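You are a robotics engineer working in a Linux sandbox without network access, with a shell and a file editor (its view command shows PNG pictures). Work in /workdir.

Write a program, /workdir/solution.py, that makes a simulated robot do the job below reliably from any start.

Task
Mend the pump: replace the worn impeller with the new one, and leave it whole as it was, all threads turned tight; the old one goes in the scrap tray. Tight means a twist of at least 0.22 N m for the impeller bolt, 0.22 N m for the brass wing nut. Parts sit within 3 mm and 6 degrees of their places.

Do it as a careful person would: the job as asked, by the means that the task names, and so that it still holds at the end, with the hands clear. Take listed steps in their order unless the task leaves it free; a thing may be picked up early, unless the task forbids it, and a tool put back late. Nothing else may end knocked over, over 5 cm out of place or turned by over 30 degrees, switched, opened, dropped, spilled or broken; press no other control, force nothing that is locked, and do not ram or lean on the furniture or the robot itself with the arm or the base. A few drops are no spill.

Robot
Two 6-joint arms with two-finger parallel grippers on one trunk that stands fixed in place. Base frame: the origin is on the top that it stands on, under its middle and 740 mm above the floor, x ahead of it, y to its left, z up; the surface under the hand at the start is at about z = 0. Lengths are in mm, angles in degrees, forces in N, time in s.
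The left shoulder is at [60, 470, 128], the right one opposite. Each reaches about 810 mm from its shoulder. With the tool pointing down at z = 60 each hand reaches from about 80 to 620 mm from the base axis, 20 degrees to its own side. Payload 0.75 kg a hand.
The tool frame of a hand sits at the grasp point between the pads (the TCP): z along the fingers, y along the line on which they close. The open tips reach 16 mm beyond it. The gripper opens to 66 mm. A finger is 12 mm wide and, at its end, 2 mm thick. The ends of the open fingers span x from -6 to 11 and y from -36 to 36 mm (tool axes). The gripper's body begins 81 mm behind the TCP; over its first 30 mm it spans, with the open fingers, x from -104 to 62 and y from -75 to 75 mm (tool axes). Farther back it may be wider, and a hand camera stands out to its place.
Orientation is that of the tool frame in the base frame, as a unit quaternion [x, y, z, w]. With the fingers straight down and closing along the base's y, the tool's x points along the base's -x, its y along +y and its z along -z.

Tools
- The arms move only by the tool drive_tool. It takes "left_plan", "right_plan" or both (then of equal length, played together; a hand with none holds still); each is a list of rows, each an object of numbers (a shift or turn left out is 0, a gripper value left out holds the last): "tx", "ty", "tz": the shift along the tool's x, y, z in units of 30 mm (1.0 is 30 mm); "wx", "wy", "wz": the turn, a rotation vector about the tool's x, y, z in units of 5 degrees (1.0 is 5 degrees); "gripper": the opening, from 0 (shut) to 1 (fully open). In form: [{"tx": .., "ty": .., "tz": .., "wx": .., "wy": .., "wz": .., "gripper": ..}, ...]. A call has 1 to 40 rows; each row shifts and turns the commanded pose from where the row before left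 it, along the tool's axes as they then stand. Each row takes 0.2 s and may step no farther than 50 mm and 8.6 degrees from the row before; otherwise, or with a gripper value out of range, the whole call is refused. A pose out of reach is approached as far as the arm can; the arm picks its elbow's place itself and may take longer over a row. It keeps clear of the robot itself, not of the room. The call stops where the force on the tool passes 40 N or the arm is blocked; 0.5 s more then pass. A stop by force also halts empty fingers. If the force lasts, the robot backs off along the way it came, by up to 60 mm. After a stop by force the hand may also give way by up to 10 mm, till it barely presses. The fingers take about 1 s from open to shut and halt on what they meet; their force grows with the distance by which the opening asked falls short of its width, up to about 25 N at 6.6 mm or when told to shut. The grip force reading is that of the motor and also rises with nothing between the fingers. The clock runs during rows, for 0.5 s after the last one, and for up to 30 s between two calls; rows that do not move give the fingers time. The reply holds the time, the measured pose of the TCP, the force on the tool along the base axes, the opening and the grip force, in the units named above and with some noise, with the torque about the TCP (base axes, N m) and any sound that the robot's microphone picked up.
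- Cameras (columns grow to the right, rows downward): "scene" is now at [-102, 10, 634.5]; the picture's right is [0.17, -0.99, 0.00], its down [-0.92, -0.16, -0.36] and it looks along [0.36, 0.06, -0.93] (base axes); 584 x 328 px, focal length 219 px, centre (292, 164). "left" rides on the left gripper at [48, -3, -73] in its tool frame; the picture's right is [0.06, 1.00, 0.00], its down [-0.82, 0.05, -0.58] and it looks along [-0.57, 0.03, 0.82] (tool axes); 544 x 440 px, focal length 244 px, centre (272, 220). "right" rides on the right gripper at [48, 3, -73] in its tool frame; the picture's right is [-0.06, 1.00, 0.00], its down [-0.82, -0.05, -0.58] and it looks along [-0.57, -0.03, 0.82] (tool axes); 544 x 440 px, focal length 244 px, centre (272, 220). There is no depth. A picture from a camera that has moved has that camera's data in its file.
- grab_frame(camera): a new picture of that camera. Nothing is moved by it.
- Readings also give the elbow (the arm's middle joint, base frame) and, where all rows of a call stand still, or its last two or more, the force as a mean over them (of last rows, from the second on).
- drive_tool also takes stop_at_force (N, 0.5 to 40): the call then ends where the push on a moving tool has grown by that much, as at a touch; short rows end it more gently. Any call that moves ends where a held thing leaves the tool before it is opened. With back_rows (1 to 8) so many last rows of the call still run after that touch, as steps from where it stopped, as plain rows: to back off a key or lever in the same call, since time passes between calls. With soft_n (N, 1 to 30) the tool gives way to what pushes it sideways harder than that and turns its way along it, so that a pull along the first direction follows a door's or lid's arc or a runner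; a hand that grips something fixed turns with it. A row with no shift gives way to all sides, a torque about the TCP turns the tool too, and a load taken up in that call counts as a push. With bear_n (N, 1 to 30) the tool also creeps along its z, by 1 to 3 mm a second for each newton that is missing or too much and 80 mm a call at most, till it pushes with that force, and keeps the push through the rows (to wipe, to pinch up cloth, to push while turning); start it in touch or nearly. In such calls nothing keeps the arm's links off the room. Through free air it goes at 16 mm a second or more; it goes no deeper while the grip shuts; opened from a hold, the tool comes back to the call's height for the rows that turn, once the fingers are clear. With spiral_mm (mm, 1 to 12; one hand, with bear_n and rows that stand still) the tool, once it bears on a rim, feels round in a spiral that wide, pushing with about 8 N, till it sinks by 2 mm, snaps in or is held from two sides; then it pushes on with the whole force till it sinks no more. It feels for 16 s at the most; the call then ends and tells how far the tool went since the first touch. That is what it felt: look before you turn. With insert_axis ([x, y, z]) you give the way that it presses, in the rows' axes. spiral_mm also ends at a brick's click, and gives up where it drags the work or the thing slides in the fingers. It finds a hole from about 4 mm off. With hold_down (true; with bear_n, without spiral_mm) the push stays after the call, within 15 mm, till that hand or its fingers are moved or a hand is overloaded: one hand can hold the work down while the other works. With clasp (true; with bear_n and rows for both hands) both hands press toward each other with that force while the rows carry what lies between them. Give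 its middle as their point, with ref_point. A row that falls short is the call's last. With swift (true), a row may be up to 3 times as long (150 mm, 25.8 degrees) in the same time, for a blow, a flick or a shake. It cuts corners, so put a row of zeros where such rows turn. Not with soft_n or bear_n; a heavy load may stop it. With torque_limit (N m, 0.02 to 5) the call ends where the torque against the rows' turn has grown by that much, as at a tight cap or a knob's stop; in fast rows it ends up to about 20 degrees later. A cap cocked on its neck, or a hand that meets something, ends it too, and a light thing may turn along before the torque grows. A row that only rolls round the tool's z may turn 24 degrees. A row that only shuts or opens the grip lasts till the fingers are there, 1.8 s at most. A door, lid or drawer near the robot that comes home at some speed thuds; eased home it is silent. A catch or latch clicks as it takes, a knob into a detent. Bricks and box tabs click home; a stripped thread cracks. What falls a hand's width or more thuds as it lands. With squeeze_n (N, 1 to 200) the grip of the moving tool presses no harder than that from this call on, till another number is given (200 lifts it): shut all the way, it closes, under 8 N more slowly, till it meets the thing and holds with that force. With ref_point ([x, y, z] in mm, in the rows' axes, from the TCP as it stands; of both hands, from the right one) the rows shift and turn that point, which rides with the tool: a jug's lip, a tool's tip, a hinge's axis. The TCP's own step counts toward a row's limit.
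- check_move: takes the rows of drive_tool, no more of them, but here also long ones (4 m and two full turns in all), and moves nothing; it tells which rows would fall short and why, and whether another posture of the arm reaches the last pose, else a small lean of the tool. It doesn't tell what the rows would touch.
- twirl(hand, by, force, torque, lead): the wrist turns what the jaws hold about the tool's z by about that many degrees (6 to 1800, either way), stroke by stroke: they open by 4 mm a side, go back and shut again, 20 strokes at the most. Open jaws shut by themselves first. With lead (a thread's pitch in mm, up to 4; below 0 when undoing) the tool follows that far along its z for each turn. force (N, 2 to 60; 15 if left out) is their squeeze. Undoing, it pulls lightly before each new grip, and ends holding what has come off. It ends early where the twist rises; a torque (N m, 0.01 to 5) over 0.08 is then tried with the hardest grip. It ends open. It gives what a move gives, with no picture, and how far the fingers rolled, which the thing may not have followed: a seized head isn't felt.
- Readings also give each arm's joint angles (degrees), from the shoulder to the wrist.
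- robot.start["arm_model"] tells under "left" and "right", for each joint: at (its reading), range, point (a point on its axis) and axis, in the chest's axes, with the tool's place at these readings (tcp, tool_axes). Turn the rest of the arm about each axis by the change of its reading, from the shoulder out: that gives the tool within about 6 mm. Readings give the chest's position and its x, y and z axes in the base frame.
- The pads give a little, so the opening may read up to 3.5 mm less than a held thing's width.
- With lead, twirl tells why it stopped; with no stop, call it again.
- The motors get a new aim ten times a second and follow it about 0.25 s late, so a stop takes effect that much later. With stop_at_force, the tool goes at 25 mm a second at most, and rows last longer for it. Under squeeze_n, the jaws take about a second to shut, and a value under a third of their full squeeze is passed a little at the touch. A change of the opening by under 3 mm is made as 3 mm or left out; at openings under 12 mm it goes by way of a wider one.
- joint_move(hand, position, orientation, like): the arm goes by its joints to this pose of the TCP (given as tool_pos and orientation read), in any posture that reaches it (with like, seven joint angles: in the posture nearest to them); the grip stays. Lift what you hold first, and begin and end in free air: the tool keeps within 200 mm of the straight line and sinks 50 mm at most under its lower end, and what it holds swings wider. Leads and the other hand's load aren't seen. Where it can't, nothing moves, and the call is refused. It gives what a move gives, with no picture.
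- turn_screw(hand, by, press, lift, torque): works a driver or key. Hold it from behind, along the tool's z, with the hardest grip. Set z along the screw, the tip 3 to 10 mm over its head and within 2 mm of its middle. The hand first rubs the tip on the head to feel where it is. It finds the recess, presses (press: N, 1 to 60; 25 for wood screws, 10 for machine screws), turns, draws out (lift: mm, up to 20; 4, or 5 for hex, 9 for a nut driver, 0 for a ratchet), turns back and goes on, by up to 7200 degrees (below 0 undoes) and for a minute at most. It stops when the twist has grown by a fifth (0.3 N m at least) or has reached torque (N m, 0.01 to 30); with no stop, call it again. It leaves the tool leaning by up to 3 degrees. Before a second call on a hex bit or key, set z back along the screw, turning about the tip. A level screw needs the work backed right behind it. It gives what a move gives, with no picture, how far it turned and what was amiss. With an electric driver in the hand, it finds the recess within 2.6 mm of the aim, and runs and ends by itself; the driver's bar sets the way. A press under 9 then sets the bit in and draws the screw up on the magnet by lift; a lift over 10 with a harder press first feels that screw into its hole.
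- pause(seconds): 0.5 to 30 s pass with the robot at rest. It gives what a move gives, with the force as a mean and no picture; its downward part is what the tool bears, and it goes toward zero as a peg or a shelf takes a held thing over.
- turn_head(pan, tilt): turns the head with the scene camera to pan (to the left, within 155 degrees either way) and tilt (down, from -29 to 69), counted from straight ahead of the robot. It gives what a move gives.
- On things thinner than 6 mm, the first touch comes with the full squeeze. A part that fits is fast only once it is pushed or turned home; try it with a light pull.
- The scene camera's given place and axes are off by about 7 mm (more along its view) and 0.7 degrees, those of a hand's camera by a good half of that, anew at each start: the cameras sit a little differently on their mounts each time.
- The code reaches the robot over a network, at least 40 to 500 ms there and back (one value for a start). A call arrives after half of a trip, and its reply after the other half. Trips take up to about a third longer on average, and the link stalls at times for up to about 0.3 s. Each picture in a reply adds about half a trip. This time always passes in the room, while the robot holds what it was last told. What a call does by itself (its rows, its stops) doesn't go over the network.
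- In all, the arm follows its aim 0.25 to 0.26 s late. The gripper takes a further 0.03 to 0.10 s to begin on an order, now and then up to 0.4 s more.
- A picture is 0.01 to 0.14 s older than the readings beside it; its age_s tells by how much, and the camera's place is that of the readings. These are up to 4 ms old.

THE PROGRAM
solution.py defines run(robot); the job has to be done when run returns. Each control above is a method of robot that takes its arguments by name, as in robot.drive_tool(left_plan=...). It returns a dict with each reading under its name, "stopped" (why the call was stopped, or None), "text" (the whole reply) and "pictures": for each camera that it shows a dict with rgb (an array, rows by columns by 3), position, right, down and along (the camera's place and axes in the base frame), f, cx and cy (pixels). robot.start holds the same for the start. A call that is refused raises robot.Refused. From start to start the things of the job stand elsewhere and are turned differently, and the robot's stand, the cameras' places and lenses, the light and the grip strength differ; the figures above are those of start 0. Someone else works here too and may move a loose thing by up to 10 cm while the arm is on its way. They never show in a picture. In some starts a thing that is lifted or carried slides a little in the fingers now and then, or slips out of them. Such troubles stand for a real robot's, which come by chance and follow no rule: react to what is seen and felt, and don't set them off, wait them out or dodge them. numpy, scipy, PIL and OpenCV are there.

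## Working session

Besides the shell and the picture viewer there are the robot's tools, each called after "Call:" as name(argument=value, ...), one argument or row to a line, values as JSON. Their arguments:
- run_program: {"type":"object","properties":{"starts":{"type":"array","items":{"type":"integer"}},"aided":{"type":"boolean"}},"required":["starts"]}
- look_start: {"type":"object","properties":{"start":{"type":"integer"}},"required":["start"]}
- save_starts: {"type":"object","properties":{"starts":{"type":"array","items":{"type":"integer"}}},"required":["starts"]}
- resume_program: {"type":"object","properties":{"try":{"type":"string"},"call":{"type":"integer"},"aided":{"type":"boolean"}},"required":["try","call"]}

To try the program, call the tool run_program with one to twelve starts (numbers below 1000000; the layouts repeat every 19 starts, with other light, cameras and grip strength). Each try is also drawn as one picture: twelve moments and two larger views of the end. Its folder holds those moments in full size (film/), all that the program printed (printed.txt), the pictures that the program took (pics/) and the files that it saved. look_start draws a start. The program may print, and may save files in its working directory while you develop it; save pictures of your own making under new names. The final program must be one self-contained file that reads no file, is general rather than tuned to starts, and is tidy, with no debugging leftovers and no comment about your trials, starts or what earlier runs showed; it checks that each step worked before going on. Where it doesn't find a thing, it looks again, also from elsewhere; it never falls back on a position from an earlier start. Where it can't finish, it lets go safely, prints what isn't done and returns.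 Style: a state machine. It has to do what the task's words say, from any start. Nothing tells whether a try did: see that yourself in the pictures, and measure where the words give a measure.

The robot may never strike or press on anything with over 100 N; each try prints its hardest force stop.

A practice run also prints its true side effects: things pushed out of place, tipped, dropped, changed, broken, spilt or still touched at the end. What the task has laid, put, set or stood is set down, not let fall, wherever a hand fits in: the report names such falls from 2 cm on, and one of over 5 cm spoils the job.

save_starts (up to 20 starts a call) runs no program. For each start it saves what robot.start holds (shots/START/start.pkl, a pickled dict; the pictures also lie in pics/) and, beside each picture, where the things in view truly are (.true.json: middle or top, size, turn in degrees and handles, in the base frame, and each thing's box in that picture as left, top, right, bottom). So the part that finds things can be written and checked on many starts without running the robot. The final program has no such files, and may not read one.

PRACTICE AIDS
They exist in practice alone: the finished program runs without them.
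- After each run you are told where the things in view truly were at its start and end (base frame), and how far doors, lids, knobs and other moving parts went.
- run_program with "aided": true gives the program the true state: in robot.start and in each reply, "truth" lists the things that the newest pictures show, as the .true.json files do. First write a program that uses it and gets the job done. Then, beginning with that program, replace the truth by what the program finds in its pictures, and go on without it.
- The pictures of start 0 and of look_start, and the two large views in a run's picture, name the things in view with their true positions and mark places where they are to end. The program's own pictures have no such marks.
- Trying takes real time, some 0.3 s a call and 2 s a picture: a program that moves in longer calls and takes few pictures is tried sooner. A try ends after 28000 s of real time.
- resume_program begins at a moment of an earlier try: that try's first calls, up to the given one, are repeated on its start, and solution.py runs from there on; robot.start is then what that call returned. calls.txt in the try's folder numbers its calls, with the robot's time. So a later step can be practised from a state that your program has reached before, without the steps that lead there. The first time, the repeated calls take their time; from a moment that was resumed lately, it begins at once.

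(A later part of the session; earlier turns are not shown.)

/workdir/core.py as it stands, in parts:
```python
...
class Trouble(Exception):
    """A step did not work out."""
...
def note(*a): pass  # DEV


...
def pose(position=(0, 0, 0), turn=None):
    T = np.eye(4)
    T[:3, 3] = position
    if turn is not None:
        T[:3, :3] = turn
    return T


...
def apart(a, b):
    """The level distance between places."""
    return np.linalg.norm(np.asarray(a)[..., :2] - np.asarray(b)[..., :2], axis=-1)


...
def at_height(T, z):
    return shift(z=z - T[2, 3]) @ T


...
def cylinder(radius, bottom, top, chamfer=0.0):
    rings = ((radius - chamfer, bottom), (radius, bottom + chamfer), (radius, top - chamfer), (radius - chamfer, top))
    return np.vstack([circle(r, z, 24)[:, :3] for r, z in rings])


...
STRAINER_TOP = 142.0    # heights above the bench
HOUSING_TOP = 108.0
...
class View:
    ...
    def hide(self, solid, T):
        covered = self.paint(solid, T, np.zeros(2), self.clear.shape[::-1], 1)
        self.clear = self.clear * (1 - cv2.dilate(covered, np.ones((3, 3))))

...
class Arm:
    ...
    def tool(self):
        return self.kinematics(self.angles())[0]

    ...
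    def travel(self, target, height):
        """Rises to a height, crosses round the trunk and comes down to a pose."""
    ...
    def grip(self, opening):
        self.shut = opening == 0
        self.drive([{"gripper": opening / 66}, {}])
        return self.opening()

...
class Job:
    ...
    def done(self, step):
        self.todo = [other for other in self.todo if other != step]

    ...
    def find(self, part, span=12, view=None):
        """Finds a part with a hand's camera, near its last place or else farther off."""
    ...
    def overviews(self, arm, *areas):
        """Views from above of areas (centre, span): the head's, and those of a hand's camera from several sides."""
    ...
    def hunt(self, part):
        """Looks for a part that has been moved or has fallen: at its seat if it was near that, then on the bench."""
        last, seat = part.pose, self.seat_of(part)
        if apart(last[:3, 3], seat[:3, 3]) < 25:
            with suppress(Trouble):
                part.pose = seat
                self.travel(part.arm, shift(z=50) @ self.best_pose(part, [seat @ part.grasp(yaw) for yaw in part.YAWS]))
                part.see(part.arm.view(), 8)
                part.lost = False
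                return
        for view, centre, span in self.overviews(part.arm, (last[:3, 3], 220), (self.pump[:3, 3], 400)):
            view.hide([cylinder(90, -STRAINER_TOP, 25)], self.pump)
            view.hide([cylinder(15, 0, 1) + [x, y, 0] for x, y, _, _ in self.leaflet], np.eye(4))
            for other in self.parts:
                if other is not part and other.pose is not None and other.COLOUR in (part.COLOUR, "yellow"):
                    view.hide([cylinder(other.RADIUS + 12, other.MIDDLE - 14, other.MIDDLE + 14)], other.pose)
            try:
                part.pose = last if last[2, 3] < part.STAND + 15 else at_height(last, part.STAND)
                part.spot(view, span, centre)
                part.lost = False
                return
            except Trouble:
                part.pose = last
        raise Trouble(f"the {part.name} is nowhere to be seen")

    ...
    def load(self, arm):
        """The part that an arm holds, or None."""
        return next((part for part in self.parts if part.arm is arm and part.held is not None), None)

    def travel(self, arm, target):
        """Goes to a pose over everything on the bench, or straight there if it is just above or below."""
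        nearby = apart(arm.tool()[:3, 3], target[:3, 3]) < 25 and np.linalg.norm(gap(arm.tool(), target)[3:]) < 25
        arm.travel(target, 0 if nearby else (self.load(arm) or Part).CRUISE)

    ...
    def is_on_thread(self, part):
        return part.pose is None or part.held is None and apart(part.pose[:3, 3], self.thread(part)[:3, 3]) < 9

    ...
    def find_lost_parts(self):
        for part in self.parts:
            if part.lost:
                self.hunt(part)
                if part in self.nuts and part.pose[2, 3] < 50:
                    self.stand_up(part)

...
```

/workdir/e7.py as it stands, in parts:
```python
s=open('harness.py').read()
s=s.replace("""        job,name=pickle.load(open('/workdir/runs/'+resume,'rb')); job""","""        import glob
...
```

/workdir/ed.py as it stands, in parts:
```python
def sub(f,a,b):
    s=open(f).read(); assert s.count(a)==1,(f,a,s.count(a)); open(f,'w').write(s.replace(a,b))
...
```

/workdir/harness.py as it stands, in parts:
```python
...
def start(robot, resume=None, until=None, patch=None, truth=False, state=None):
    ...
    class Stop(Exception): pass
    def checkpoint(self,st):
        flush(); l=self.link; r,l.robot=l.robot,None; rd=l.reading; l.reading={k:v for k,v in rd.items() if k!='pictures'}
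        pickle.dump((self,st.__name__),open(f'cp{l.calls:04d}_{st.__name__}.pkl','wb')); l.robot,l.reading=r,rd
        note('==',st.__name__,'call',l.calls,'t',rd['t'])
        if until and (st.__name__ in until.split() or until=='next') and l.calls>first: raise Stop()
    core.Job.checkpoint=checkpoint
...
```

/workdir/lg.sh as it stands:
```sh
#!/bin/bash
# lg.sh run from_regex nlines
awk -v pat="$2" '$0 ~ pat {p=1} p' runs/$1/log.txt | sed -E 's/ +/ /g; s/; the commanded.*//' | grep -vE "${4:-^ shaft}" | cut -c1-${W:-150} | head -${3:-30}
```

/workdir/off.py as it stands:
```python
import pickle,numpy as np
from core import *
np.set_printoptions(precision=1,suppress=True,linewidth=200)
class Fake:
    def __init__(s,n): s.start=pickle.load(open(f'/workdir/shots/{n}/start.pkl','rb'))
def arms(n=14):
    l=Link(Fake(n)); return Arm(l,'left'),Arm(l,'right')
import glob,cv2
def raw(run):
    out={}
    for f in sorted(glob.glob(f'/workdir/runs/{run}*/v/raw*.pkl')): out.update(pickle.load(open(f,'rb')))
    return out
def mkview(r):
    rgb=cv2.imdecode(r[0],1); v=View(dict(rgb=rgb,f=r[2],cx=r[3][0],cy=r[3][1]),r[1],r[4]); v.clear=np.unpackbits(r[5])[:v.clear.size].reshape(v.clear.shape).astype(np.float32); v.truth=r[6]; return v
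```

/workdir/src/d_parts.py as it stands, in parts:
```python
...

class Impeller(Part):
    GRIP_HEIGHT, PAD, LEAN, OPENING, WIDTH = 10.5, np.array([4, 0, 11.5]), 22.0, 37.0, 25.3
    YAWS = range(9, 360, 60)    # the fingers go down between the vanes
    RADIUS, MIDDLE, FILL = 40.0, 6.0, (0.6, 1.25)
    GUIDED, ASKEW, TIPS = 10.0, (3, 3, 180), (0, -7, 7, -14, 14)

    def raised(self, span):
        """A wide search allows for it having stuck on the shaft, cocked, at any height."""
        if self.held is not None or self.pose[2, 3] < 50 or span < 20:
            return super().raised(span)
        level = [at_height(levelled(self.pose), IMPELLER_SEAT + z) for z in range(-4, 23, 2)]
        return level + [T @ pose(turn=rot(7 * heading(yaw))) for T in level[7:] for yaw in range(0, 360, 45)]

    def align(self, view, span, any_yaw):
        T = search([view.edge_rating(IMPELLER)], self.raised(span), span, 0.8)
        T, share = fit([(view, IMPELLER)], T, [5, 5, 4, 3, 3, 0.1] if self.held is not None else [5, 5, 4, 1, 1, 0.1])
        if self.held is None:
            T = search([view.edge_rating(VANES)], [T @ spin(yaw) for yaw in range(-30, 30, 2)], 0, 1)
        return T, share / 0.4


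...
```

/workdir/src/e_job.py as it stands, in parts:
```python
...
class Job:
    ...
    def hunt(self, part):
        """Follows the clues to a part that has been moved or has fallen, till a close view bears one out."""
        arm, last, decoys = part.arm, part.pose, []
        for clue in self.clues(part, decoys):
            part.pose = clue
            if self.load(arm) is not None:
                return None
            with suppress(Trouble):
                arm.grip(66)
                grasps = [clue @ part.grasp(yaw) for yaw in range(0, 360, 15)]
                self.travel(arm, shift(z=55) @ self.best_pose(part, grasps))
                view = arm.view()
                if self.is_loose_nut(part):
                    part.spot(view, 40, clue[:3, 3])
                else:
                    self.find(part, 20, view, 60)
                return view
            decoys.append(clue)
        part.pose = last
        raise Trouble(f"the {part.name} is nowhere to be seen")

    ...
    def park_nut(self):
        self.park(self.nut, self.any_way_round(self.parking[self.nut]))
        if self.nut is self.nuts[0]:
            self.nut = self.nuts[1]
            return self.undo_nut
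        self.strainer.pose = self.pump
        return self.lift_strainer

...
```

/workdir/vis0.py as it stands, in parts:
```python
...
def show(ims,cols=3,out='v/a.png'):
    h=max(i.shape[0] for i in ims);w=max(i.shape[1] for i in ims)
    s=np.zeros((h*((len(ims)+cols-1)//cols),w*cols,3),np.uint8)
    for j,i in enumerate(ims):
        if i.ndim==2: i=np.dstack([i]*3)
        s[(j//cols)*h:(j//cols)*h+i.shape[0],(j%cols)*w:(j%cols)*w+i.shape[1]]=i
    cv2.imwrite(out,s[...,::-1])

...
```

```bash
cd /workdir && cat > e25.py <<'EOF'
from ed import *
sub(E,'''        for view, centre, span in self.overviews(part.arm, (last[:3, 3], 220), (self.pump[:3, 3], 400)):
            view.hide([cylinder(90, -STRAINER_TOP, 25)], self.pump)
''','''        height = last[2, 3] if last[2, 3] < part.STAND + 15 else part.STAND
        areas = [(np.r_[last[:2, 3], height], 220), (np.r_[self.pump[:2, 3], height], 400)]
        if part in self.nuts:
            areas.insert(int(apart(last[:3, 3], self.pump[:3, 3]) > 90), (self.pump[:3, 3], 80))
        for view, centre, span in self.overviews(part.arm, *areas):
            if centre[2] < HOUSING_TOP:
                view.hide([cylinder(90, -STRAINER_TOP, 25)], self.pump)
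''')
sub(E,'''                part.pose = last if last[2, 3] < part.STAND + 15 else at_height(last, part.STAND)
''','''                part.pose = at_height(last, centre[2])
''')
sub(E,'''self.find(part, 20, view, 60)''','''self.find(part, 20, view, far=part.RADIUS)''')
sub(E,'''part in self.nuts and part.pose[2, 3] < 50''','''part in self.nuts and not self.is_on_thread(part)''')
sub('harness.py','''        if until and (st.__name__ in until.split() or until=='next') and l.calls>first: raise Stop()''','''        u=getattr(self,'until',until)
        if u and (st.__name__ in u.split() or u=='next') and l.calls>first: raise Stop()''')
EOF
python3 e25.py && cat > p2.py <<'EOF'
"""dev only: rehearse recoveries by letting go of a part on purpose"""
import core,numpy as np,pickle,glob
from core import pose,Trouble
# start: (state, part, offset from where it is held at that state, stop at)
S={256:('park_nut','n0',(28,-22,25),'undo_nut'),257:('park_nut','n0',(0,0,30),'undo_nut'),258:('park_nut','n0',(-35,-40,35),'undo_nut'),
   259:(None,None,None,'take_key'),260:('park_strainer','strainer',(8,25,35),'take_key'),261:('park_strainer','strainer',(0,55,35),'take_key'),
   262:('park_strainer','strainer',(0,210,35),'take_key'),263:('turn_bolt','key',(0,0,15),'draw_key'),
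   264:('scrap_worn_impeller','worn',(0,-14,25),'seat_new_impeller'),265:('scrap_worn_impeller','worn',(60,-380,60),'seat_new_impeller'),
   266:('scrap_worn_impeller','worn',(0,-45,40),'seat_new_impeller'),245:('park_nut','n0',(10,-8,20),'undo_nut')}
def patch(job,note):
    me=job.link.reading
    def dist(n):
        r=pickle.load(open(glob.glob(f'/workdir/runs/074_start{n}/cp0000*')[0],'rb'))[0].link.reading
        return sum(np.abs(np.array(r[k])-np.array(me[k])).sum() for k in ('left_tool_pos','right_tool_pos','head pan, tilt'))
    n=min(S,key=dist); state,nm,off,until=S[n]; note('scenario',n,dist(n),S[n])
    if state is None: job.until=until; return
    orig=getattr(core.Job,state); done=[]
    def f(self):
        if done: return orig(self)
        done.append(1); part=self.nuts[0] if nm=='n0' else getattr(self,nm); arm=part.arm
        self.travel(arm,pose(off)@arm.tool()); arm.grip(part.WIDTH+8); arm.grip(0); self.until=until
        raise Trouble('rehearsed drop')
    f.__name__=state; setattr(core.Job,state,f)
EOF
grep -n "patch" harness.py; sed -i 's/^class Impeller(Part):/class Impeller(Part):/' src/d_parts.py; ./mk.sh "patch=__import__('p2').patch" && cat >> p2.py <<'EOF'
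if not hasattr(core,'NewImpeller'): core.NewImpeller=core.Impeller
EOF
export OMP_NUM_THREADS=1; python3 - <<'EOF'
import p2,pickle,glob,numpy as np
rs={n:pickle.load(open(glob.glob(f'/workdir/runs/074_start{n}/cp0000*')[0],'rb'))[0].link.reading for n in p2.S}
d=lambda a,b:sum(np.abs(np.array(a[k])-np.array(b[k])).sum() for k in ('left_tool_pos','right_tool_pos','head pan, tilt'))
print(min(d(rs[a],rs[b]) for a in rs for b in rs if a!=b))
EOF
```

```text
5:def start(robot, resume=None, until=None, patch=None, truth=False, state=None):
62:        if patch: patch(job,note)
25.29999999999996
```

Call:
run_program(
  starts=[245,256,257,258,259,260,261,262,263,264,265,266],
)

```text
start 245: the program ran to its end; ended at 454 s after 280 calls; force stops 0; side effects: none; picture: runs/075_start245/film.png
truly, at the start (base frame, mm): new impeller middle [113.0, -120.0, 10.0], turned 138.0 degrees; pump strainer middle [190.0, 50.0, 134.0], turned -90.0 degrees; brass wing nut middle [190.0, 112.0, 154.0], turned -90.0 degrees; brass wing nut middle [190.0, -12.0, 154.0], turned -90.0 degrees; worn impeller middle [190.0, 50.0, 108.0], turned -90.0 degrees; scrap tray top [171.0, -314.0, 4.0], turned 58.0 degrees; yellow hex key middle [259.0, -186.0, 62.0], turned 0.0 degrees; scrap tray middle [171.0, -314.0, 15.0], turned -122.0 degrees; leaflet middle [483.0, 306.0, 133.0], turned -86.0 degrees
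truly, at the end (base frame, mm): new impeller middle [113.0, -120.0, 10.0], turned 138.0 degrees; pump strainer middle [190.0, 50.0, 134.0], turned -90.0 degrees; brass wing nut middle [194.0, 112.0, 149.0], turned -143.0 degrees; brass wing nut middle [190.0, -12.0, 154.0], turned -90.0 degrees; worn impeller middle [190.0, 50.0, 108.0], turned -90.0 degrees; scrap tray top [171.0, -314.0, 4.0], turned 58.0 degrees; yellow hex key middle [259.0, -186.0, 62.0], turned 0.0 degrees; scrap tray middle [171.0, -314.0, 15.0], turned -122.0 degrees; leaflet middle [483.0, 306.0, 133.0], turned -86.0 degrees
park_nut: rehearsed drop
park_nut: the left wing nut is not where it was expected
park_nut: the left wing nut is not where it was expected
park_nut: the left wing nut is not where it was expected
park_nut: the left wing nut is not where it was expected
park_nut: the left wing nut is not where it was expected
park_nut: the left wing nut is not where it was expected
Not done: open the pump, scrap the worn impeller, seat the new impeller, tighten the impeller bolt, seat the strainer, tighten the left wing nut, tighten the right wing nut

start 256: the program ran to its end; ended at 455 s after 284 calls; force stops 0; side effects: none; picture: runs/075_start256/film.png
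truly, at the start (base frame, mm): new impeller middle [122.0, -126.0, 10.0], turned 54.0 degrees; pump strainer middle [190.0, 50.0, 134.0], turned -90.0 degrees; brass wing nut middle [190.0, 112.0, 154.0], turned -90.0 degrees; brass wing nut middle [190.0, -12.0, 154.0], turned -90.0 degrees; worn impeller middle [190.0, 50.0, 108.0], turned -90.0 degrees; scrap tray top [214.0, -297.0, 4.0], turned 88.0 degrees; yellow hex key middle [259.0, -186.0, 62.0], turned 0.0 degrees; leaflet middle [459.0, 231.0, 133.0], turned -97.0 degrees; scrap tray middle [214.0, -297.0, 15.0], turned -92.0 degrees
truly, at the end (base frame, mm): new impeller middle [122.0, -126.0, 10.0], turned 54.0 degrees; pump strainer middle [190.0, 50.0, 134.0], turned -90.0 degrees; brass wing nut middle [221.0, 87.0, 154.0], turned -157.0 degrees; brass wing nut middle [190.0, -12.0, 154.0], turned -90.0 degrees; worn impeller middle [190.0, 50.0, 108.0], turned -90.0 degrees; scrap tray top [214.0, -297.0, 4.0], turned 88.0 degrees; yellow hex key middle [259.0, -186.0, 62.0], turned 0.0 degrees; scrap tray middle [214.0, -297.0, 15.0], turned -92.0 degrees; leaflet middle [459.0, 231.0, 133.0], turned -97.0 degrees
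park_nut: rehearsed drop
park_nut: the left arm cannot get at the left wing nut
park_nut: the left wing nut is not where it was expected
park_nut: the left wing nut is not where it was expected
park_nut: the left wing nut is not where it was expected
park_nut: the left wing nut is not where it was expected
park_nut: the left wing nut is not where it was expected
Not done: open the pump, scrap the worn impeller, seat the new impeller, tighten the impeller bolt, seat the strainer, tighten the left wing nut, tighten the right wing nut

start 257: the program ran to its end; ended at 366 s after 207 calls; force stops 0; side effects: none; picture: runs/075_start257/film.png
truly, at the start (base frame, mm): new impeller middle [97.0, -123.0, 10.0], turned -63.0 degrees; pump strainer middle [190.0, 50.0, 134.0], turned -90.0 degrees; brass wing nut middle [190.0, 112.0, 154.0], turned -90.0 degrees; brass wing nut middle [190.0, -12.0, 154.0], turned -90.0 degrees; worn impeller middle [190.0, 50.0, 108.0], turned -90.0 degrees; scrap tray top [138.0, -297.0, 4.0], turned 70.0 degrees; yellow hex key middle [259.0, -186.0, 62.0], turned 0.0 degrees; scrap tray middle [138.0, -297.0, 15.0], turned -110.0 degrees; leaflet middle [463.0, 338.0, 133.0], turned -85.0 degrees
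truly, at the end (base frame, mm): new impeller middle [97.0, -123.0, 10.0], turned -63.0 degrees; pump strainer middle [190.0, 50.0, 134.0], turned -90.0 degrees; brass wing nut middle [190.0, 112.0, 162.0], turned -152.0 degrees; brass wing nut middle [190.0, -12.0, 154.0], turned -90.0 degrees; worn impeller middle [190.0, 50.0, 108.0], turned -90.0 degrees; scrap tray top [138.0, -297.0, 4.0], turned 70.0 degrees; yellow hex key middle [259.0, -186.0, 62.0], turned 0.0 degrees; leaflet middle [463.0, 338.0, 133.0], turned -85.0 degrees; scrap tray middle [138.0, -297.0, 15.0], turned -110.0 degrees
park_nut: rehearsed drop
park_nut: the left wing nut is not where it was expected
park_nut: the left wing nut is not where it was expected
park_nut: the left wing nut is not where it was expected
park_nut: the left wing nut is not where it was expected
park_nut: the left wing nut is not where it was expected
park_nut: the left wing nut is not where it was expected
Not done: open the pump, scrap the worn impeller, seat the new impeller, tighten the impeller bolt, seat the strainer, tighten the left wing nut, tighten the right wing nut

start 258: the program ran to its end; ended at 424 s after 251 calls; force stops 0; side effects: none; picture: runs/075_start258/film.png
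truly, at the start (base frame, mm): new impeller middle [96.0, -108.0, 10.0], turned 118.0 degrees; pump strainer middle [190.0, 50.0, 134.0], turned -90.0 degrees; brass wing nut middle [190.0, 112.0, 154.0], turned -90.0 degrees; brass wing nut middle [190.0, -12.0, 154.0], turned -90.0 degrees; worn impeller middle [190.0, 50.0, 108.0], turned -90.0 degrees; scrap tray top [55.0, -256.0, 4.0], turned 81.0 degrees; yellow hex key middle [259.0, -186.0, 62.0], turned 0.0 degrees; leaflet middle [381.0, 390.0, 133.0], turned -98.0 degrees; scrap tray middle [55.0, -256.0, 15.0], turned -99.0 degrees
truly, at the end (base frame, mm): new impeller middle [96.0, -108.0, 10.0], turned 118.0 degrees; pump strainer middle [190.0, 50.0, 134.0], turned -90.0 degrees; brass wing nut middle [174.0, 62.0, 153.0], turned -118.0 degrees; brass wing nut middle [190.0, -12.0, 154.0], turned -90.0 degrees; worn impeller middle [190.0, 50.0, 108.0], turned -90.0 degrees; scrap tray top [55.0, -256.0, 4.0], turned 81.0 degrees; leaflet middle [381.0, 390.0, 133.0], turned -98.0 degrees; yellow hex key middle [259.0, -186.0, 62.0], turned 0.0 degrees; scrap tray middle [55.0, -256.0, 15.0], turned -99.0 degrees
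park_nut: rehearsed drop
park_nut: the left wing nut is not where it was expected
park_nut: the left wing nut is not where it was expected
park_nut: the left wing nut is not where it was expected
park_nut: the left wing nut is not where it was expected
park_nut: the left wing nut is not where it was expected
park_nut: the left wing nut is not where it was expected
Not done: open the pump, scrap the worn impeller, seat the new impeller, tighten the impeller bolt, seat the strainer, tighten the left wing nut, tighten the right wing nut

start 259: the program ran to its end; ended at 629 s after 341 calls; force stops 0; side effects: none; picture: runs/075_start259/film.png
truly, at the start (base frame, mm): new impeller middle [66.0, -118.0, 10.0], turned -51.0 degrees; pump strainer middle [190.0, 50.0, 134.0], turned -90.0 degrees; brass wing nut middle [190.0, 112.0, 154.0], turned -90.0 degrees; brass wing nut middle [190.0, -12.0, 154.0], turned -90.0 degrees; worn impeller middle [190.0, 50.0, 108.0], turned -90.0 degrees; scrap tray top [108.0, -264.0, 4.0], turned 78.0 degrees; yellow hex key middle [259.0, -186.0, 62.0], turned 0.0 degrees; leaflet middle [440.0, 198.0, 133.0], turned -87.0 degrees; scrap tray middle [108.0, -264.0, 15.0], turned -102.0 degrees
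truly, at the end (base frame, mm): new impeller middle [66.0, -118.0, 10.0], turned -51.0 degrees; pump strainer middle [214.0, 271.0, 26.0], turned -90.0 degrees; impeller bolt middle [190.0, 50.0, 120.0], turned -90.0 degrees; brass wing nut middle [45.0, 239.0, 12.0], turned 58.0 degrees; brass wing nut middle [288.0, -406.0, 12.0], turned -15.0 degrees; worn impeller middle [190.0, 50.0, 108.0], turned -90.0 degrees; scrap tray top [108.0, -264.0, 4.0], turned 78.0 degrees; yellow hex key middle [259.0, -186.0, 62.0], turned 0.0 degrees; scrap tray middle [108.0, -264.0, 15.0], turned -102.0 degrees; leaflet middle [440.0, 198.0, 133.0], turned -87.0 degrees

start 260: the program ran to its end; ended at 536 s after 371 calls; force stops 0; side effects: none; picture: runs/075_start260/film.png
truly, at the start (base frame, mm): new impeller middle [125.0, -81.0, 10.0], turned 170.0 degrees; pump strainer middle [190.0, 100.0, 134.0], turned -90.0 degrees; brass wing nut middle [190.0, 162.0, 154.0], turned -90.0 degrees; brass wing nut middle [190.0, 38.0, 154.0], turned -90.0 degrees; worn impeller middle [190.0, 100.0, 108.0], turned -90.0 degrees; scrap tray top [158.0, -238.0, 4.0], turned 73.0 degrees; yellow hex key middle [259.0, -136.0, 62.0], turned 0.0 degrees; leaflet middle [493.0, 228.0, 133.0], turned -88.0 degrees; scrap tray middle [158.0, -238.0, 15.0], turned -107.0 degrees
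truly, at the end (base frame, mm): new impeller middle [125.0, -81.0, 10.0], turned 170.0 degrees; pump strainer middle [258.0, 351.0, 26.0], turned -88.0 degrees; impeller bolt middle [190.0, 100.0, 120.0], turned -90.0 degrees; brass wing nut middle [34.0, 253.0, 12.0], turned 60.0 degrees; brass wing nut middle [343.0, -350.0, 12.0], turned -1.0 degrees; worn impeller middle [190.0, 100.0, 108.0], turned -90.0 degrees; scrap tray top [158.0, -238.0, 4.0], turned 73.0 degrees; yellow hex key middle [259.0, -136.0, 62.0], turned 0.0 degrees; scrap tray middle [158.0, -238.0, 15.0], turned -107.0 degrees; leaflet middle [493.0, 228.0, 133.0], turned -88.0 degrees
park_strainer: rehearsed drop

start 261: the program ran to its end; ended at 625 s after 407 calls; force stops 0; side effects: none; picture: runs/075_start261/film.png
truly, at the start (base frame, mm): new impeller middle [122.0, -127.0, 10.0], turned -100.0 degrees; pump strainer middle [190.0, 50.0, 134.0], turned -90.0 degrees; brass wing nut middle [190.0, 112.0, 154.0], turned -90.0 degrees; brass wing nut middle [190.0, -12.0, 154.0], turned -90.0 degrees; worn impeller middle [190.0, 50.0, 108.0], turned -90.0 degrees; scrap tray top [63.0, -282.0, 4.0], turned 75.0 degrees; yellow hex key middle [259.0, -186.0, 62.0], turned 0.0 degrees; leaflet middle [446.0, 204.0, 133.0], turned -88.0 degrees; scrap tray middle [63.0, -282.0, 15.0], turned -105.0 degrees
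truly, at the end (base frame, mm): new impeller middle [122.0, -127.0, 10.0], turned -100.0 degrees; pump strainer middle [218.0, 271.0, 26.0], turned -88.0 degrees; impeller bolt middle [190.0, 50.0, 120.0], turned -90.0 degrees; brass wing nut middle [55.0, 241.0, 12.0], turned 59.0 degrees; brass wing nut middle [282.0, -417.0, 12.0], turned -17.0 degrees; worn impeller middle [190.0, 50.0, 108.0], turned -90.0 degrees; scrap tray top [63.0, -282.0, 4.0], turned 75.0 degrees; yellow hex key middle [259.0, -186.0, 62.0], turned 0.0 degrees; scrap tray middle [63.0, -282.0, 15.0], turned -105.0 degrees; leaflet middle [446.0, 204.0, 133.0], turned -88.0 degrees
park_strainer: rehearsed drop

start 262: the program ran to its end; ended at 567 s after 361 calls; force stops 0; side effects: none; picture: runs/075_start262/film.png
truly, at the start (base frame, mm): new impeller middle [48.0, -120.0, 10.0], turned -85.0 degrees; pump strainer middle [190.0, 0.0, 134.0], turned -90.0 degrees; brass wing nut middle [190.0, 62.0, 154.0], turned -90.0 degrees; brass wing nut middle [190.0, -62.0, 154.0], turned -90.0 degrees; worn impeller middle [190.0, 0.0, 108.0], turned -90.0 degrees; scrap tray top [44.0, -265.0, 4.0], turned 95.0 degrees; yellow hex key middle [259.0, -236.0, 62.0], turned 0.0 degrees; scrap tray middle [44.0, -265.0, 15.0], turned -85.0 degrees
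truly, at the end (base frame, mm): new impeller middle [48.0, -120.0, 10.0], turned -85.0 degrees; pump strainer middle [147.0, 215.0, 26.0], turned -90.0 degrees; impeller bolt middle [190.0, 0.0, 120.0], turned -90.0 degrees; brass wing nut middle [296.0, 266.0, 12.0], turned 120.0 degrees; brass wing nut middle [357.0, -449.0, 12.0], turned -19.0 degrees; worn impeller middle [190.0, 0.0, 108.0], turned -90.0 degrees; scrap tray top [44.0, -265.0, 4.0], turned 95.0 degrees; yellow hex key middle [259.0, -236.0, 62.0], turned 0.0 degrees; scrap tray middle [44.0, -265.0, 15.0], turned -85.0 degrees
park_strainer: rehearsed drop

start 263: the program ran to its end; ended at 995 s after 606 calls; force stops 0; side effects: none; picture: runs/075_start263/film.png
truly, at the start (base frame, mm): new impeller middle [19.0, -138.0, 10.0], turned -83.0 degrees; pump strainer middle [190.0, 0.0, 134.0], turned -90.0 degrees; brass wing nut middle [190.0, 62.0, 154.0], turned -90.0 degrees; brass wing nut middle [190.0, -62.0, 154.0], turned -90.0 degrees; worn impeller middle [190.0, 0.0, 108.0], turned -90.0 degrees; scrap tray top [80.0, -278.0, 4.0], turned 98.0 degrees; yellow hex key middle [259.0, -236.0, 62.0], turned 0.0 degrees; leaflet middle [387.0, 335.0, 133.0], turned -89.0 degrees; scrap tray middle [80.0, -278.0, 15.0], turned -82.0 degrees
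truly, at the end (base frame, mm): new impeller middle [19.0, -138.0, 10.0], turned -83.0 degrees; pump strainer middle [150.0, 218.0, 26.0], turned -91.0 degrees; impeller bolt middle [190.0, 0.0, 120.0], turned -90.0 degrees; brass wing nut middle [25.0, 152.0, 12.0], turned 87.0 degrees; brass wing nut middle [349.0, -450.0, 12.0], turned -32.0 degrees; worn impeller middle [190.0, 0.0, 108.0], turned -90.0 degrees; scrap tray top [80.0, -278.0, 4.0], turned 98.0 degrees; leaflet middle [387.0, 335.0, 133.0], turned -89.0 degrees; yellow hex key middle [223.0, -367.0, 8.0], turned -54.0 degrees; scrap tray middle [80.0, -278.0, 15.0], turned -82.0 degrees
turn_bolt: rehearsed drop
turn_bolt: the hex key is nowhere to be seen
turn_bolt: the hex key is nowhere to be seen
turn_bolt: the hex key is nowhere to be seen
turn_bolt: the hex key is nowhere to be seen
turn_bolt: the hex key is nowhere to be seen
turn_bolt: the hex key is nowhere to be seen
Not done: scrap the worn impeller, seat the new impeller, tighten the impeller bolt, seat the strainer, tighten the left wing nut, tighten the right wing nut

start 264: the program ran to its end; ended at 1013 s after 747 calls; force stops 0; side effects: pump bolt is still touched; picture: runs/075_start264/film.png
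truly, at the start (base frame, mm): new impeller middle [113.0, -120.0, 10.0], turned 138.0 degrees; pump strainer middle [190.0, 50.0, 134.0], turned -90.0 degrees; brass wing nut middle [190.0, 112.0, 154.0], turned -90.0 degrees; brass wing nut middle [190.0, -12.0, 154.0], turned -90.0 degrees; worn impeller middle [190.0, 50.0, 108.0], turned -90.0 degrees; scrap tray top [171.0, -314.0, 4.0], turned 58.0 degrees; yellow hex key middle [259.0, -186.0, 62.0], turned 0.0 degrees; leaflet middle [483.0, 306.0, 133.0], turned -86.0 degrees; scrap tray middle [171.0, -314.0, 15.0], turned -122.0 degrees
truly, at the end (base frame, mm): new impeller middle [113.0, -120.0, 10.0], turned 138.0 degrees; pump strainer middle [217.0, 272.0, 26.0], turned -90.0 degrees; impeller bolt middle [234.0, 454.0, 307.0], turned -123.0 degrees; brass wing nut middle [46.0, 235.0, 12.0], turned 60.0 degrees; brass wing nut middle [39.0, -234.0, 12.0], turned 73.0 degrees; worn impeller middle [175.0, -312.0, 14.0], turned -106.0 degrees; scrap tray top [171.0, -313.0, 4.0], turned 58.0 degrees; yellow hex key middle [260.0, -188.0, 62.0], turned 0.0 degrees; scrap tray middle [171.0, -313.0, 15.0], turned -122.0 degrees; leaflet middle [483.0, 306.0, 133.0], turned -86.0 degrees
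scrap_worn_impeller: rehearsed drop

start 265: the program ran to its end; ended at 1119 s after 870 calls; force stops 0; side effects: pump worn was dropped, not set down; picture: runs/075_start265/film.png
truly, at the start (base frame, mm): new impeller middle [45.0, -115.0, 10.0], turned 78.0 degrees; pump strainer middle [190.0, 50.0, 134.0], turned -90.0 degrees; brass wing nut middle [190.0, 112.0, 154.0], turned -90.0 degrees; brass wing nut middle [190.0, -12.0, 154.0], turned -90.0 degrees; worn impeller middle [190.0, 50.0, 108.0], turned -90.0 degrees; scrap tray top [71.0, -260.0, 4.0], turned 83.0 degrees; yellow hex key middle [259.0, -186.0, 62.0], turned 0.0 degrees; leaflet middle [426.0, 265.0, 133.0], turned -92.0 degrees; scrap tray middle [71.0, -260.0, 15.0], turned -97.0 degrees
truly, at the end (base frame, mm): new impeller middle [45.0, -115.0, 10.0], turned 78.0 degrees; pump strainer middle [222.0, 269.0, 26.0], turned -90.0 degrees; impeller bolt middle [24.0, 152.0, 11.0], turned 163.0 degrees; brass wing nut middle [55.0, 244.0, 12.0], turned 61.0 degrees; brass wing nut middle [285.0, -404.0, 12.0], turned -15.0 degrees; worn impeller middle [295.0, -346.0, 10.0], turned -89.0 degrees; scrap tray top [71.0, -260.0, 4.0], turned 83.0 degrees; yellow hex key middle [259.0, -188.0, 62.0], turned 1.0 degrees; leaflet middle [426.0, 265.0, 133.0], turned -92.0 degrees; scrap tray middle [71.0, -260.0, 15.0], turned -97.0 degrees
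scrap_worn_impeller: rehearsed drop
scrap_worn_impeller: the fingers have missed the worn impeller
scrap_worn_impeller: the fingers have missed the worn impeller
scrap_worn_impeller: the fingers have missed the worn impeller
scrap_worn_impeller: the fingers have missed the worn impeller
scrap_worn_impeller: the fingers have missed the worn impeller
scrap_worn_impeller: the fingers have missed the worn impeller
Not done: scrap the worn impeller, seat the new impeller, tighten the impeller bolt, seat the strainer, tighten the left wing nut, tighten the right wing nut

start 266: the program ran to its end; ended at 1052 s after 769 calls; force stops 0; side effects: none; picture: runs/075_start266/film.png
truly, at the start (base frame, mm): new impeller middle [126.0, -70.0, 10.0], turned 87.0 degrees; pump strainer middle [140.0, 100.0, 134.0], turned -90.0 degrees; brass wing nut middle [140.0, 162.0, 154.0], turned -90.0 degrees; brass wing nut middle [140.0, 38.0, 154.0], turned -90.0 degrees; worn impeller middle [140.0, 100.0, 108.0], turned -90.0 degrees; scrap tray top [17.0, -212.0, 4.0], turned 100.0 degrees; leaflet middle [456.0, 378.0, 133.0], turned -90.0 degrees; yellow hex key middle [209.0, -136.0, 62.0], turned 0.0 degrees
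truly, at the end (base frame, mm): new impeller middle [126.0, -70.0, 10.0], turned 87.0 degrees; pump strainer middle [258.0, 346.0, 26.0], turned -90.0 degrees; impeller bolt middle [117.0, 286.0, 11.0], turned -131.0 degrees; brass wing nut middle [-3.0, 262.0, 12.0], turned 45.0 degrees; brass wing nut middle [363.0, -304.0, 12.0], turned -2.0 degrees; worn impeller middle [136.0, 66.0, 134.0], turned -89.0 degrees; scrap tray top [17.0, -212.0, 4.0], turned 100.0 degrees; leaflet middle [456.0, 378.0, 133.0], turned -90.0 degrees; yellow hex key middle [209.0, -138.0, 62.0], turned 0.0 degrees
scrap_worn_impeller: rehearsed drop
scrap_worn_impeller: the worn impeller is nowhere to be seen
scrap_worn_impeller: the worn impeller is nowhere to be seen
scrap_worn_impeller: the worn impeller is nowhere to be seen
scrap_worn_impeller: the worn impeller is nowhere to be seen
scrap_worn_impeller: the worn impeller is nowhere to be seen
scrap_worn_impeller: the worn impeller is nowhere to be seen
Not done: scrap the worn impeller, seat the new impeller, tighten the impeller bolt, seat the strainer, tighten the left wing nut, tighten the right wing nut
```

```bash
cd /workdir && export OMP_NUM_THREADS=1; for s in 245 256 257 258; do echo "## $s"; ./lg.sh 075_start$s "rehearsed" 11; done; python3 - <<'EOF'
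from off import *
from vis0 import show
ims=[]
for s in (245,256,257,258):
    R=raw(f'075_start{s}'); cps=sorted(glob.glob(f'runs/075_start{s}/cp*park_nut.pkl')); n=int(cps[1].split('cp')[1][:4])
    ks=[k for k in sorted(R) if k>n]
    print(s,ks[:8])
    im=cv2.imdecode(R[ks[0]][0],1)[::-1,::-1]; ims.append(cv2.resize(im,(444,360)))
show(ims,2)
EOF
```

```text
## 245
TROUBLE Trouble('rehearsed drop')
== park_nut call 127 t 222.5
 best -0.22 -75
 see left wing nut [186.26 111.06 150.14] 42 0.1 d [ 0.34 -1.76 0.02] 0.64
 see left wing nut [186.26 111.06 150.14] 42 0.1 d [ 0.34 -1.76 0.02] 0.64
 spot left wing nut [188.65 -13.05 154.11] 0.23
 best -0.12 -77
 spot left wing nut [148.08 -38.62 154.11] 0.48
 spot left wing nut [146.5 -42.18 147.11] 0.53
 lying 0.89 0.93
 see left wing nut [144.35 -47.25 142.11] -100 0.0 d [-2.16 -5.06 0. ] 0.93
## 256
TROUBLE Trouble('rehearsed drop')
== park_nut call 121 t 209.3
 best -0.26 -75
 see left wing nut [190.27 110.61 150. ] 110 0.0 d [ 1. -2.7 -0.13] 0.0
 see left wing nut [190.27 110.61 150. ] 110 0.0 d [ 1. -2.7 -0.13] 0.0
 spot left wing nut [192.97 -11.78 154.05] 0.1
 spot left wing nut [192.35 -9.79 154.05] 0.11
 spot left wing nut [188.59 -12.06 154.05] 0.19
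 best -0.3 -70
 spot left wing nut [153.96 -39.48 154.05] 0.38
 spot left wing nut [153.16 -43.32 147.05] 0.42
## 257
TROUBLE Trouble('rehearsed drop')
== park_nut call 125 t 205.6
 best -0.25 -75
 see left wing nut [193.66 110.45 150.07] 28 0.0 d [ 0.63 0.97 -0.05] 1.32
 best -4.12 -152
 see left wing nut [194.21 110.44 149.99] 28 0.0 d [ 0.54 -0.01 -0.08] 0.9
 spot left wing nut [193.02 109.85 162.07] 0.14
 see left wing nut [194.21 110.44 149.99] 28 0.0 d [ 1.19 0.59 -0.08] 0.9
TROUBLE Trouble('the left wing nut is not where it was expected')
== park_nut call 137 t 227.1
 best -0.25 -75
## 258
TROUBLE Trouble('rehearsed drop')
== park_nut call 135 t 236.3
 best -0.31 -76
 see left wing nut [195.86 107.27 149.99] 101 0.1 d [ 0.53 -2.75 -0.14] 0.0
 see left wing nut [195.86 107.27 149.99] 101 0.1 d [ 0.53 -2.75 -0.14] 0.0
 spot left wing nut [181.03 58.91 153.9 ] 0.28
 best -0.14 -76
 spot left wing nut [178.18 59.99 153.9 ] 0.41
 spot left wing nut [178.46 57.58 146.9 ] 0.45
 lying 0.71 1.02
 see left wing nut [182.94 57.09 141.9 ] -24 0.0 d [ 4.47 -0.49 0. ] 1.02
245 [136, 138, 141, 149, 151, 153, 155, 157]
256 [130, 132, 134, 136, 139, 142, 150, 152]
257 [134, 137, 145, 148, 156, 159, 167, 170]
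258 [144, 146, 149, 152, 160, 162, 165, 168]
```

View /workdir/v/a.png

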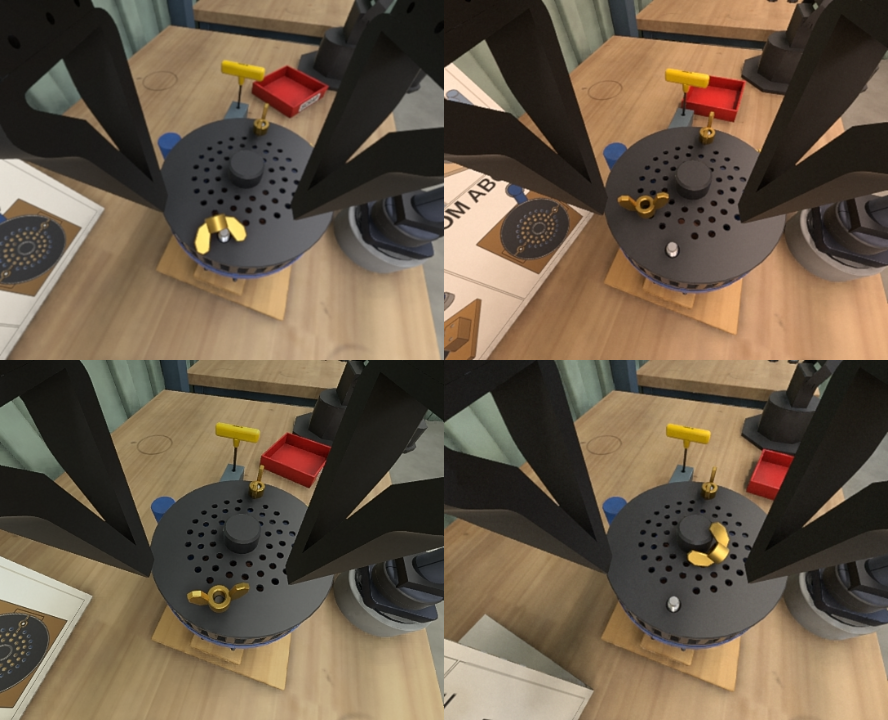

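```bash
cd /workdir && export OMP_NUM_THREADS=1; ./lg.sh 075_start265 "rehearsed" 14;  ./lg.sh 075_start266 "rehearsed" 7; python3 - <<'EOF'
from off import *
from vis0 import show
ims=[]
def add(s,st,i,ov=False):
    R=raw(f'075_start{s}'); cps=sorted(glob.glob(f'runs/075_start{s}/cp*{st}.pkl')); n=int(cps[1].split('cp')[1][:4])
    k=[k for k in sorted(R) if k>n][i]
    im=cv2.imread(f'runs/075_start{s}/v/{k:04d}.jpg')[::-1,::-1,::-1][200:800,180:920] if ov else cv2.imdecode(R[k][0],1)[::-1,::-1]
    ims.append(cv2.resize(im,(444,360)))
add(257,'park_nut',0,1); add(257,'park_nut',1,1); add(265,'scrap_worn_impeller',3,1); add(266,'scrap_worn_impeller',0); add(263,'turn_bolt',0); add(264,'scrap_worn_impeller',0)
show(ims,3)
EOF
```

```text
TROUBLE Trouble('rehearsed drop')
== scrap_worn_impeller call 640 t 838.5
 best -9.38 62
 see worn impeller [191.52 36.43 120.86] 74 0.6 d [-6.07 -9.34 21.31] 1.37
 best -2.09 83
 see worn impeller [194.43 33.89 123.57] 74 0.5 d [ 2.91 -2.54 2.7 ] 1.39
 see worn impeller [194.54 33.45 120.91] 62 0.3 d [ 0.11 -0.44 -2.65] 1.37
 glide 23 3.5 4.9 [[-0.0, 0.1, -0.1, 0.0, 0.3], [0.8, 0.5, -0.2, -0.2, -0.3], [2.4, 2.3, 0.8, 0.7, 0.4]]
 missed 0.0
TROUBLE Trouble('the fingers have missed the worn impeller')
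== scrap_worn_impeller call 677 t 885.6
 best -1.83 71
 see worn impeller [192.28 33.95 122.93] 74 0.5 d [-2.26 0.5 2.02] 1.5
 best -1.23 83
TROUBLE Trouble('rehearsed drop')
== scrap_worn_impeller call 620 t 806.5
 best -12.51 120
 see worn impeller [135.08 91.63 114.82] 96 6.8 d [-1.64 -5.16 14.67] 0.91
 spot worn impeller [117.56 61.42 106.15] 0.48
 spot worn impeller [ 67.95 -155. 6. ] 0.08
 spot worn impeller [ 66.61 -156.6 6. ] 0.08Traceback (most recent call last):
  File "<stdin>", line 9, in <module>
  File "<stdin>", line 6, in add
IndexError: list index out of range
```

View /workdir/v/a.png

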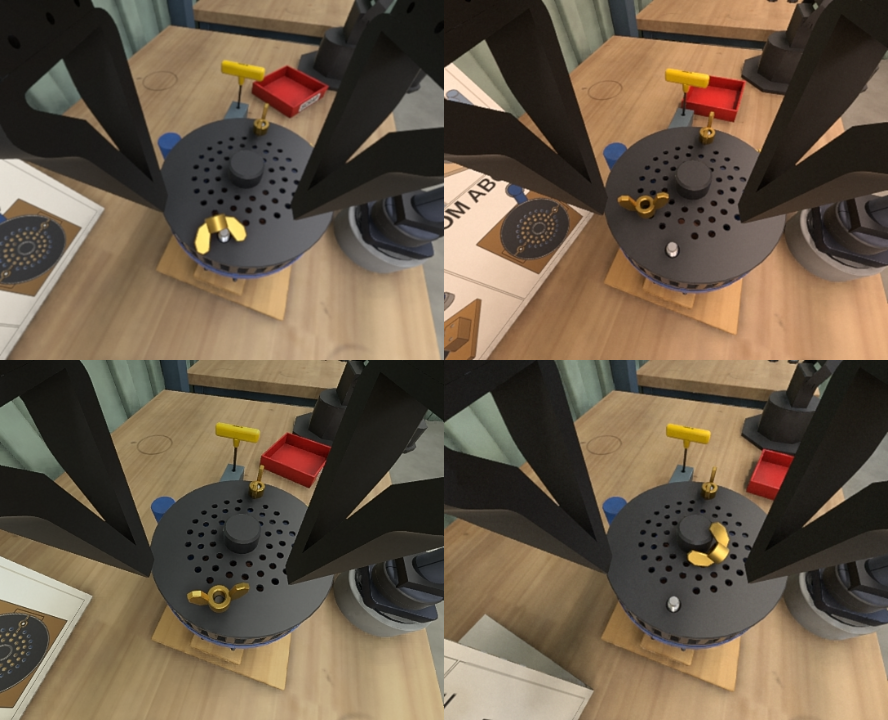

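```bash
cd /workdir && export OMP_NUM_THREADS=1; python3 - <<'EOF'
from off import *
from vis0 import show
ims=[]
def add(s,st,i,ov=False):
    R=raw(f'075_start{s}'); cps=sorted(glob.glob(f'runs/075_start{s}/cp*{st}.pkl')); n=int(cps[1].split('cp')[1][:4])
    k=[k for k in sorted(R) if k>n][i]
    im=cv2.imread(f'runs/075_start{s}/v/{k:04d}.jpg')[::-1,::-1,::-1][200:800,180:920] if ov else cv2.imdecode(R[k][0],1)[::-1,::-1]
    ims.append(cv2.resize(im,(444,360)))
for a in ((257,'park_nut',0,1),(257,'park_nut',1,1),(265,'scrap_worn_impeller',0,1),(266,'scrap_worn_impeller',0,1),(263,'turn_bolt',0),(263,'turn_bolt',3)):
    try: add(*a)
    except Exception as e: print(a,e)
show(ims,3)
EOF
./lg.sh 075_start264 "rehearsed" 8
```

```text
TROUBLE Trouble('rehearsed drop')
== scrap_worn_impeller call 665 t 912.6
 best -9.86 60
 see worn impeller [180.78 32.46 116.71] 90 10.2 d [ -4.01 -16.5 16.17] 2.16
 best -2.68 99
 see worn impeller [181.56 32.72 116.59] 90 10.5 d [ 0.78 0.26 -0.12] 2.17
 see worn impeller [181.76 32.73 117.31] 90 10.4 d [0.2 0.01 0.72] 1.99
 glide 16 5.2 7.2 [[0.3, 0.4, 0.3, 0.5, 0.8], [-1.0, -0.7, -1.2, -1.0, -0.6], [4.3, 3.7, 1.9, 1.0, 0.6]]
```

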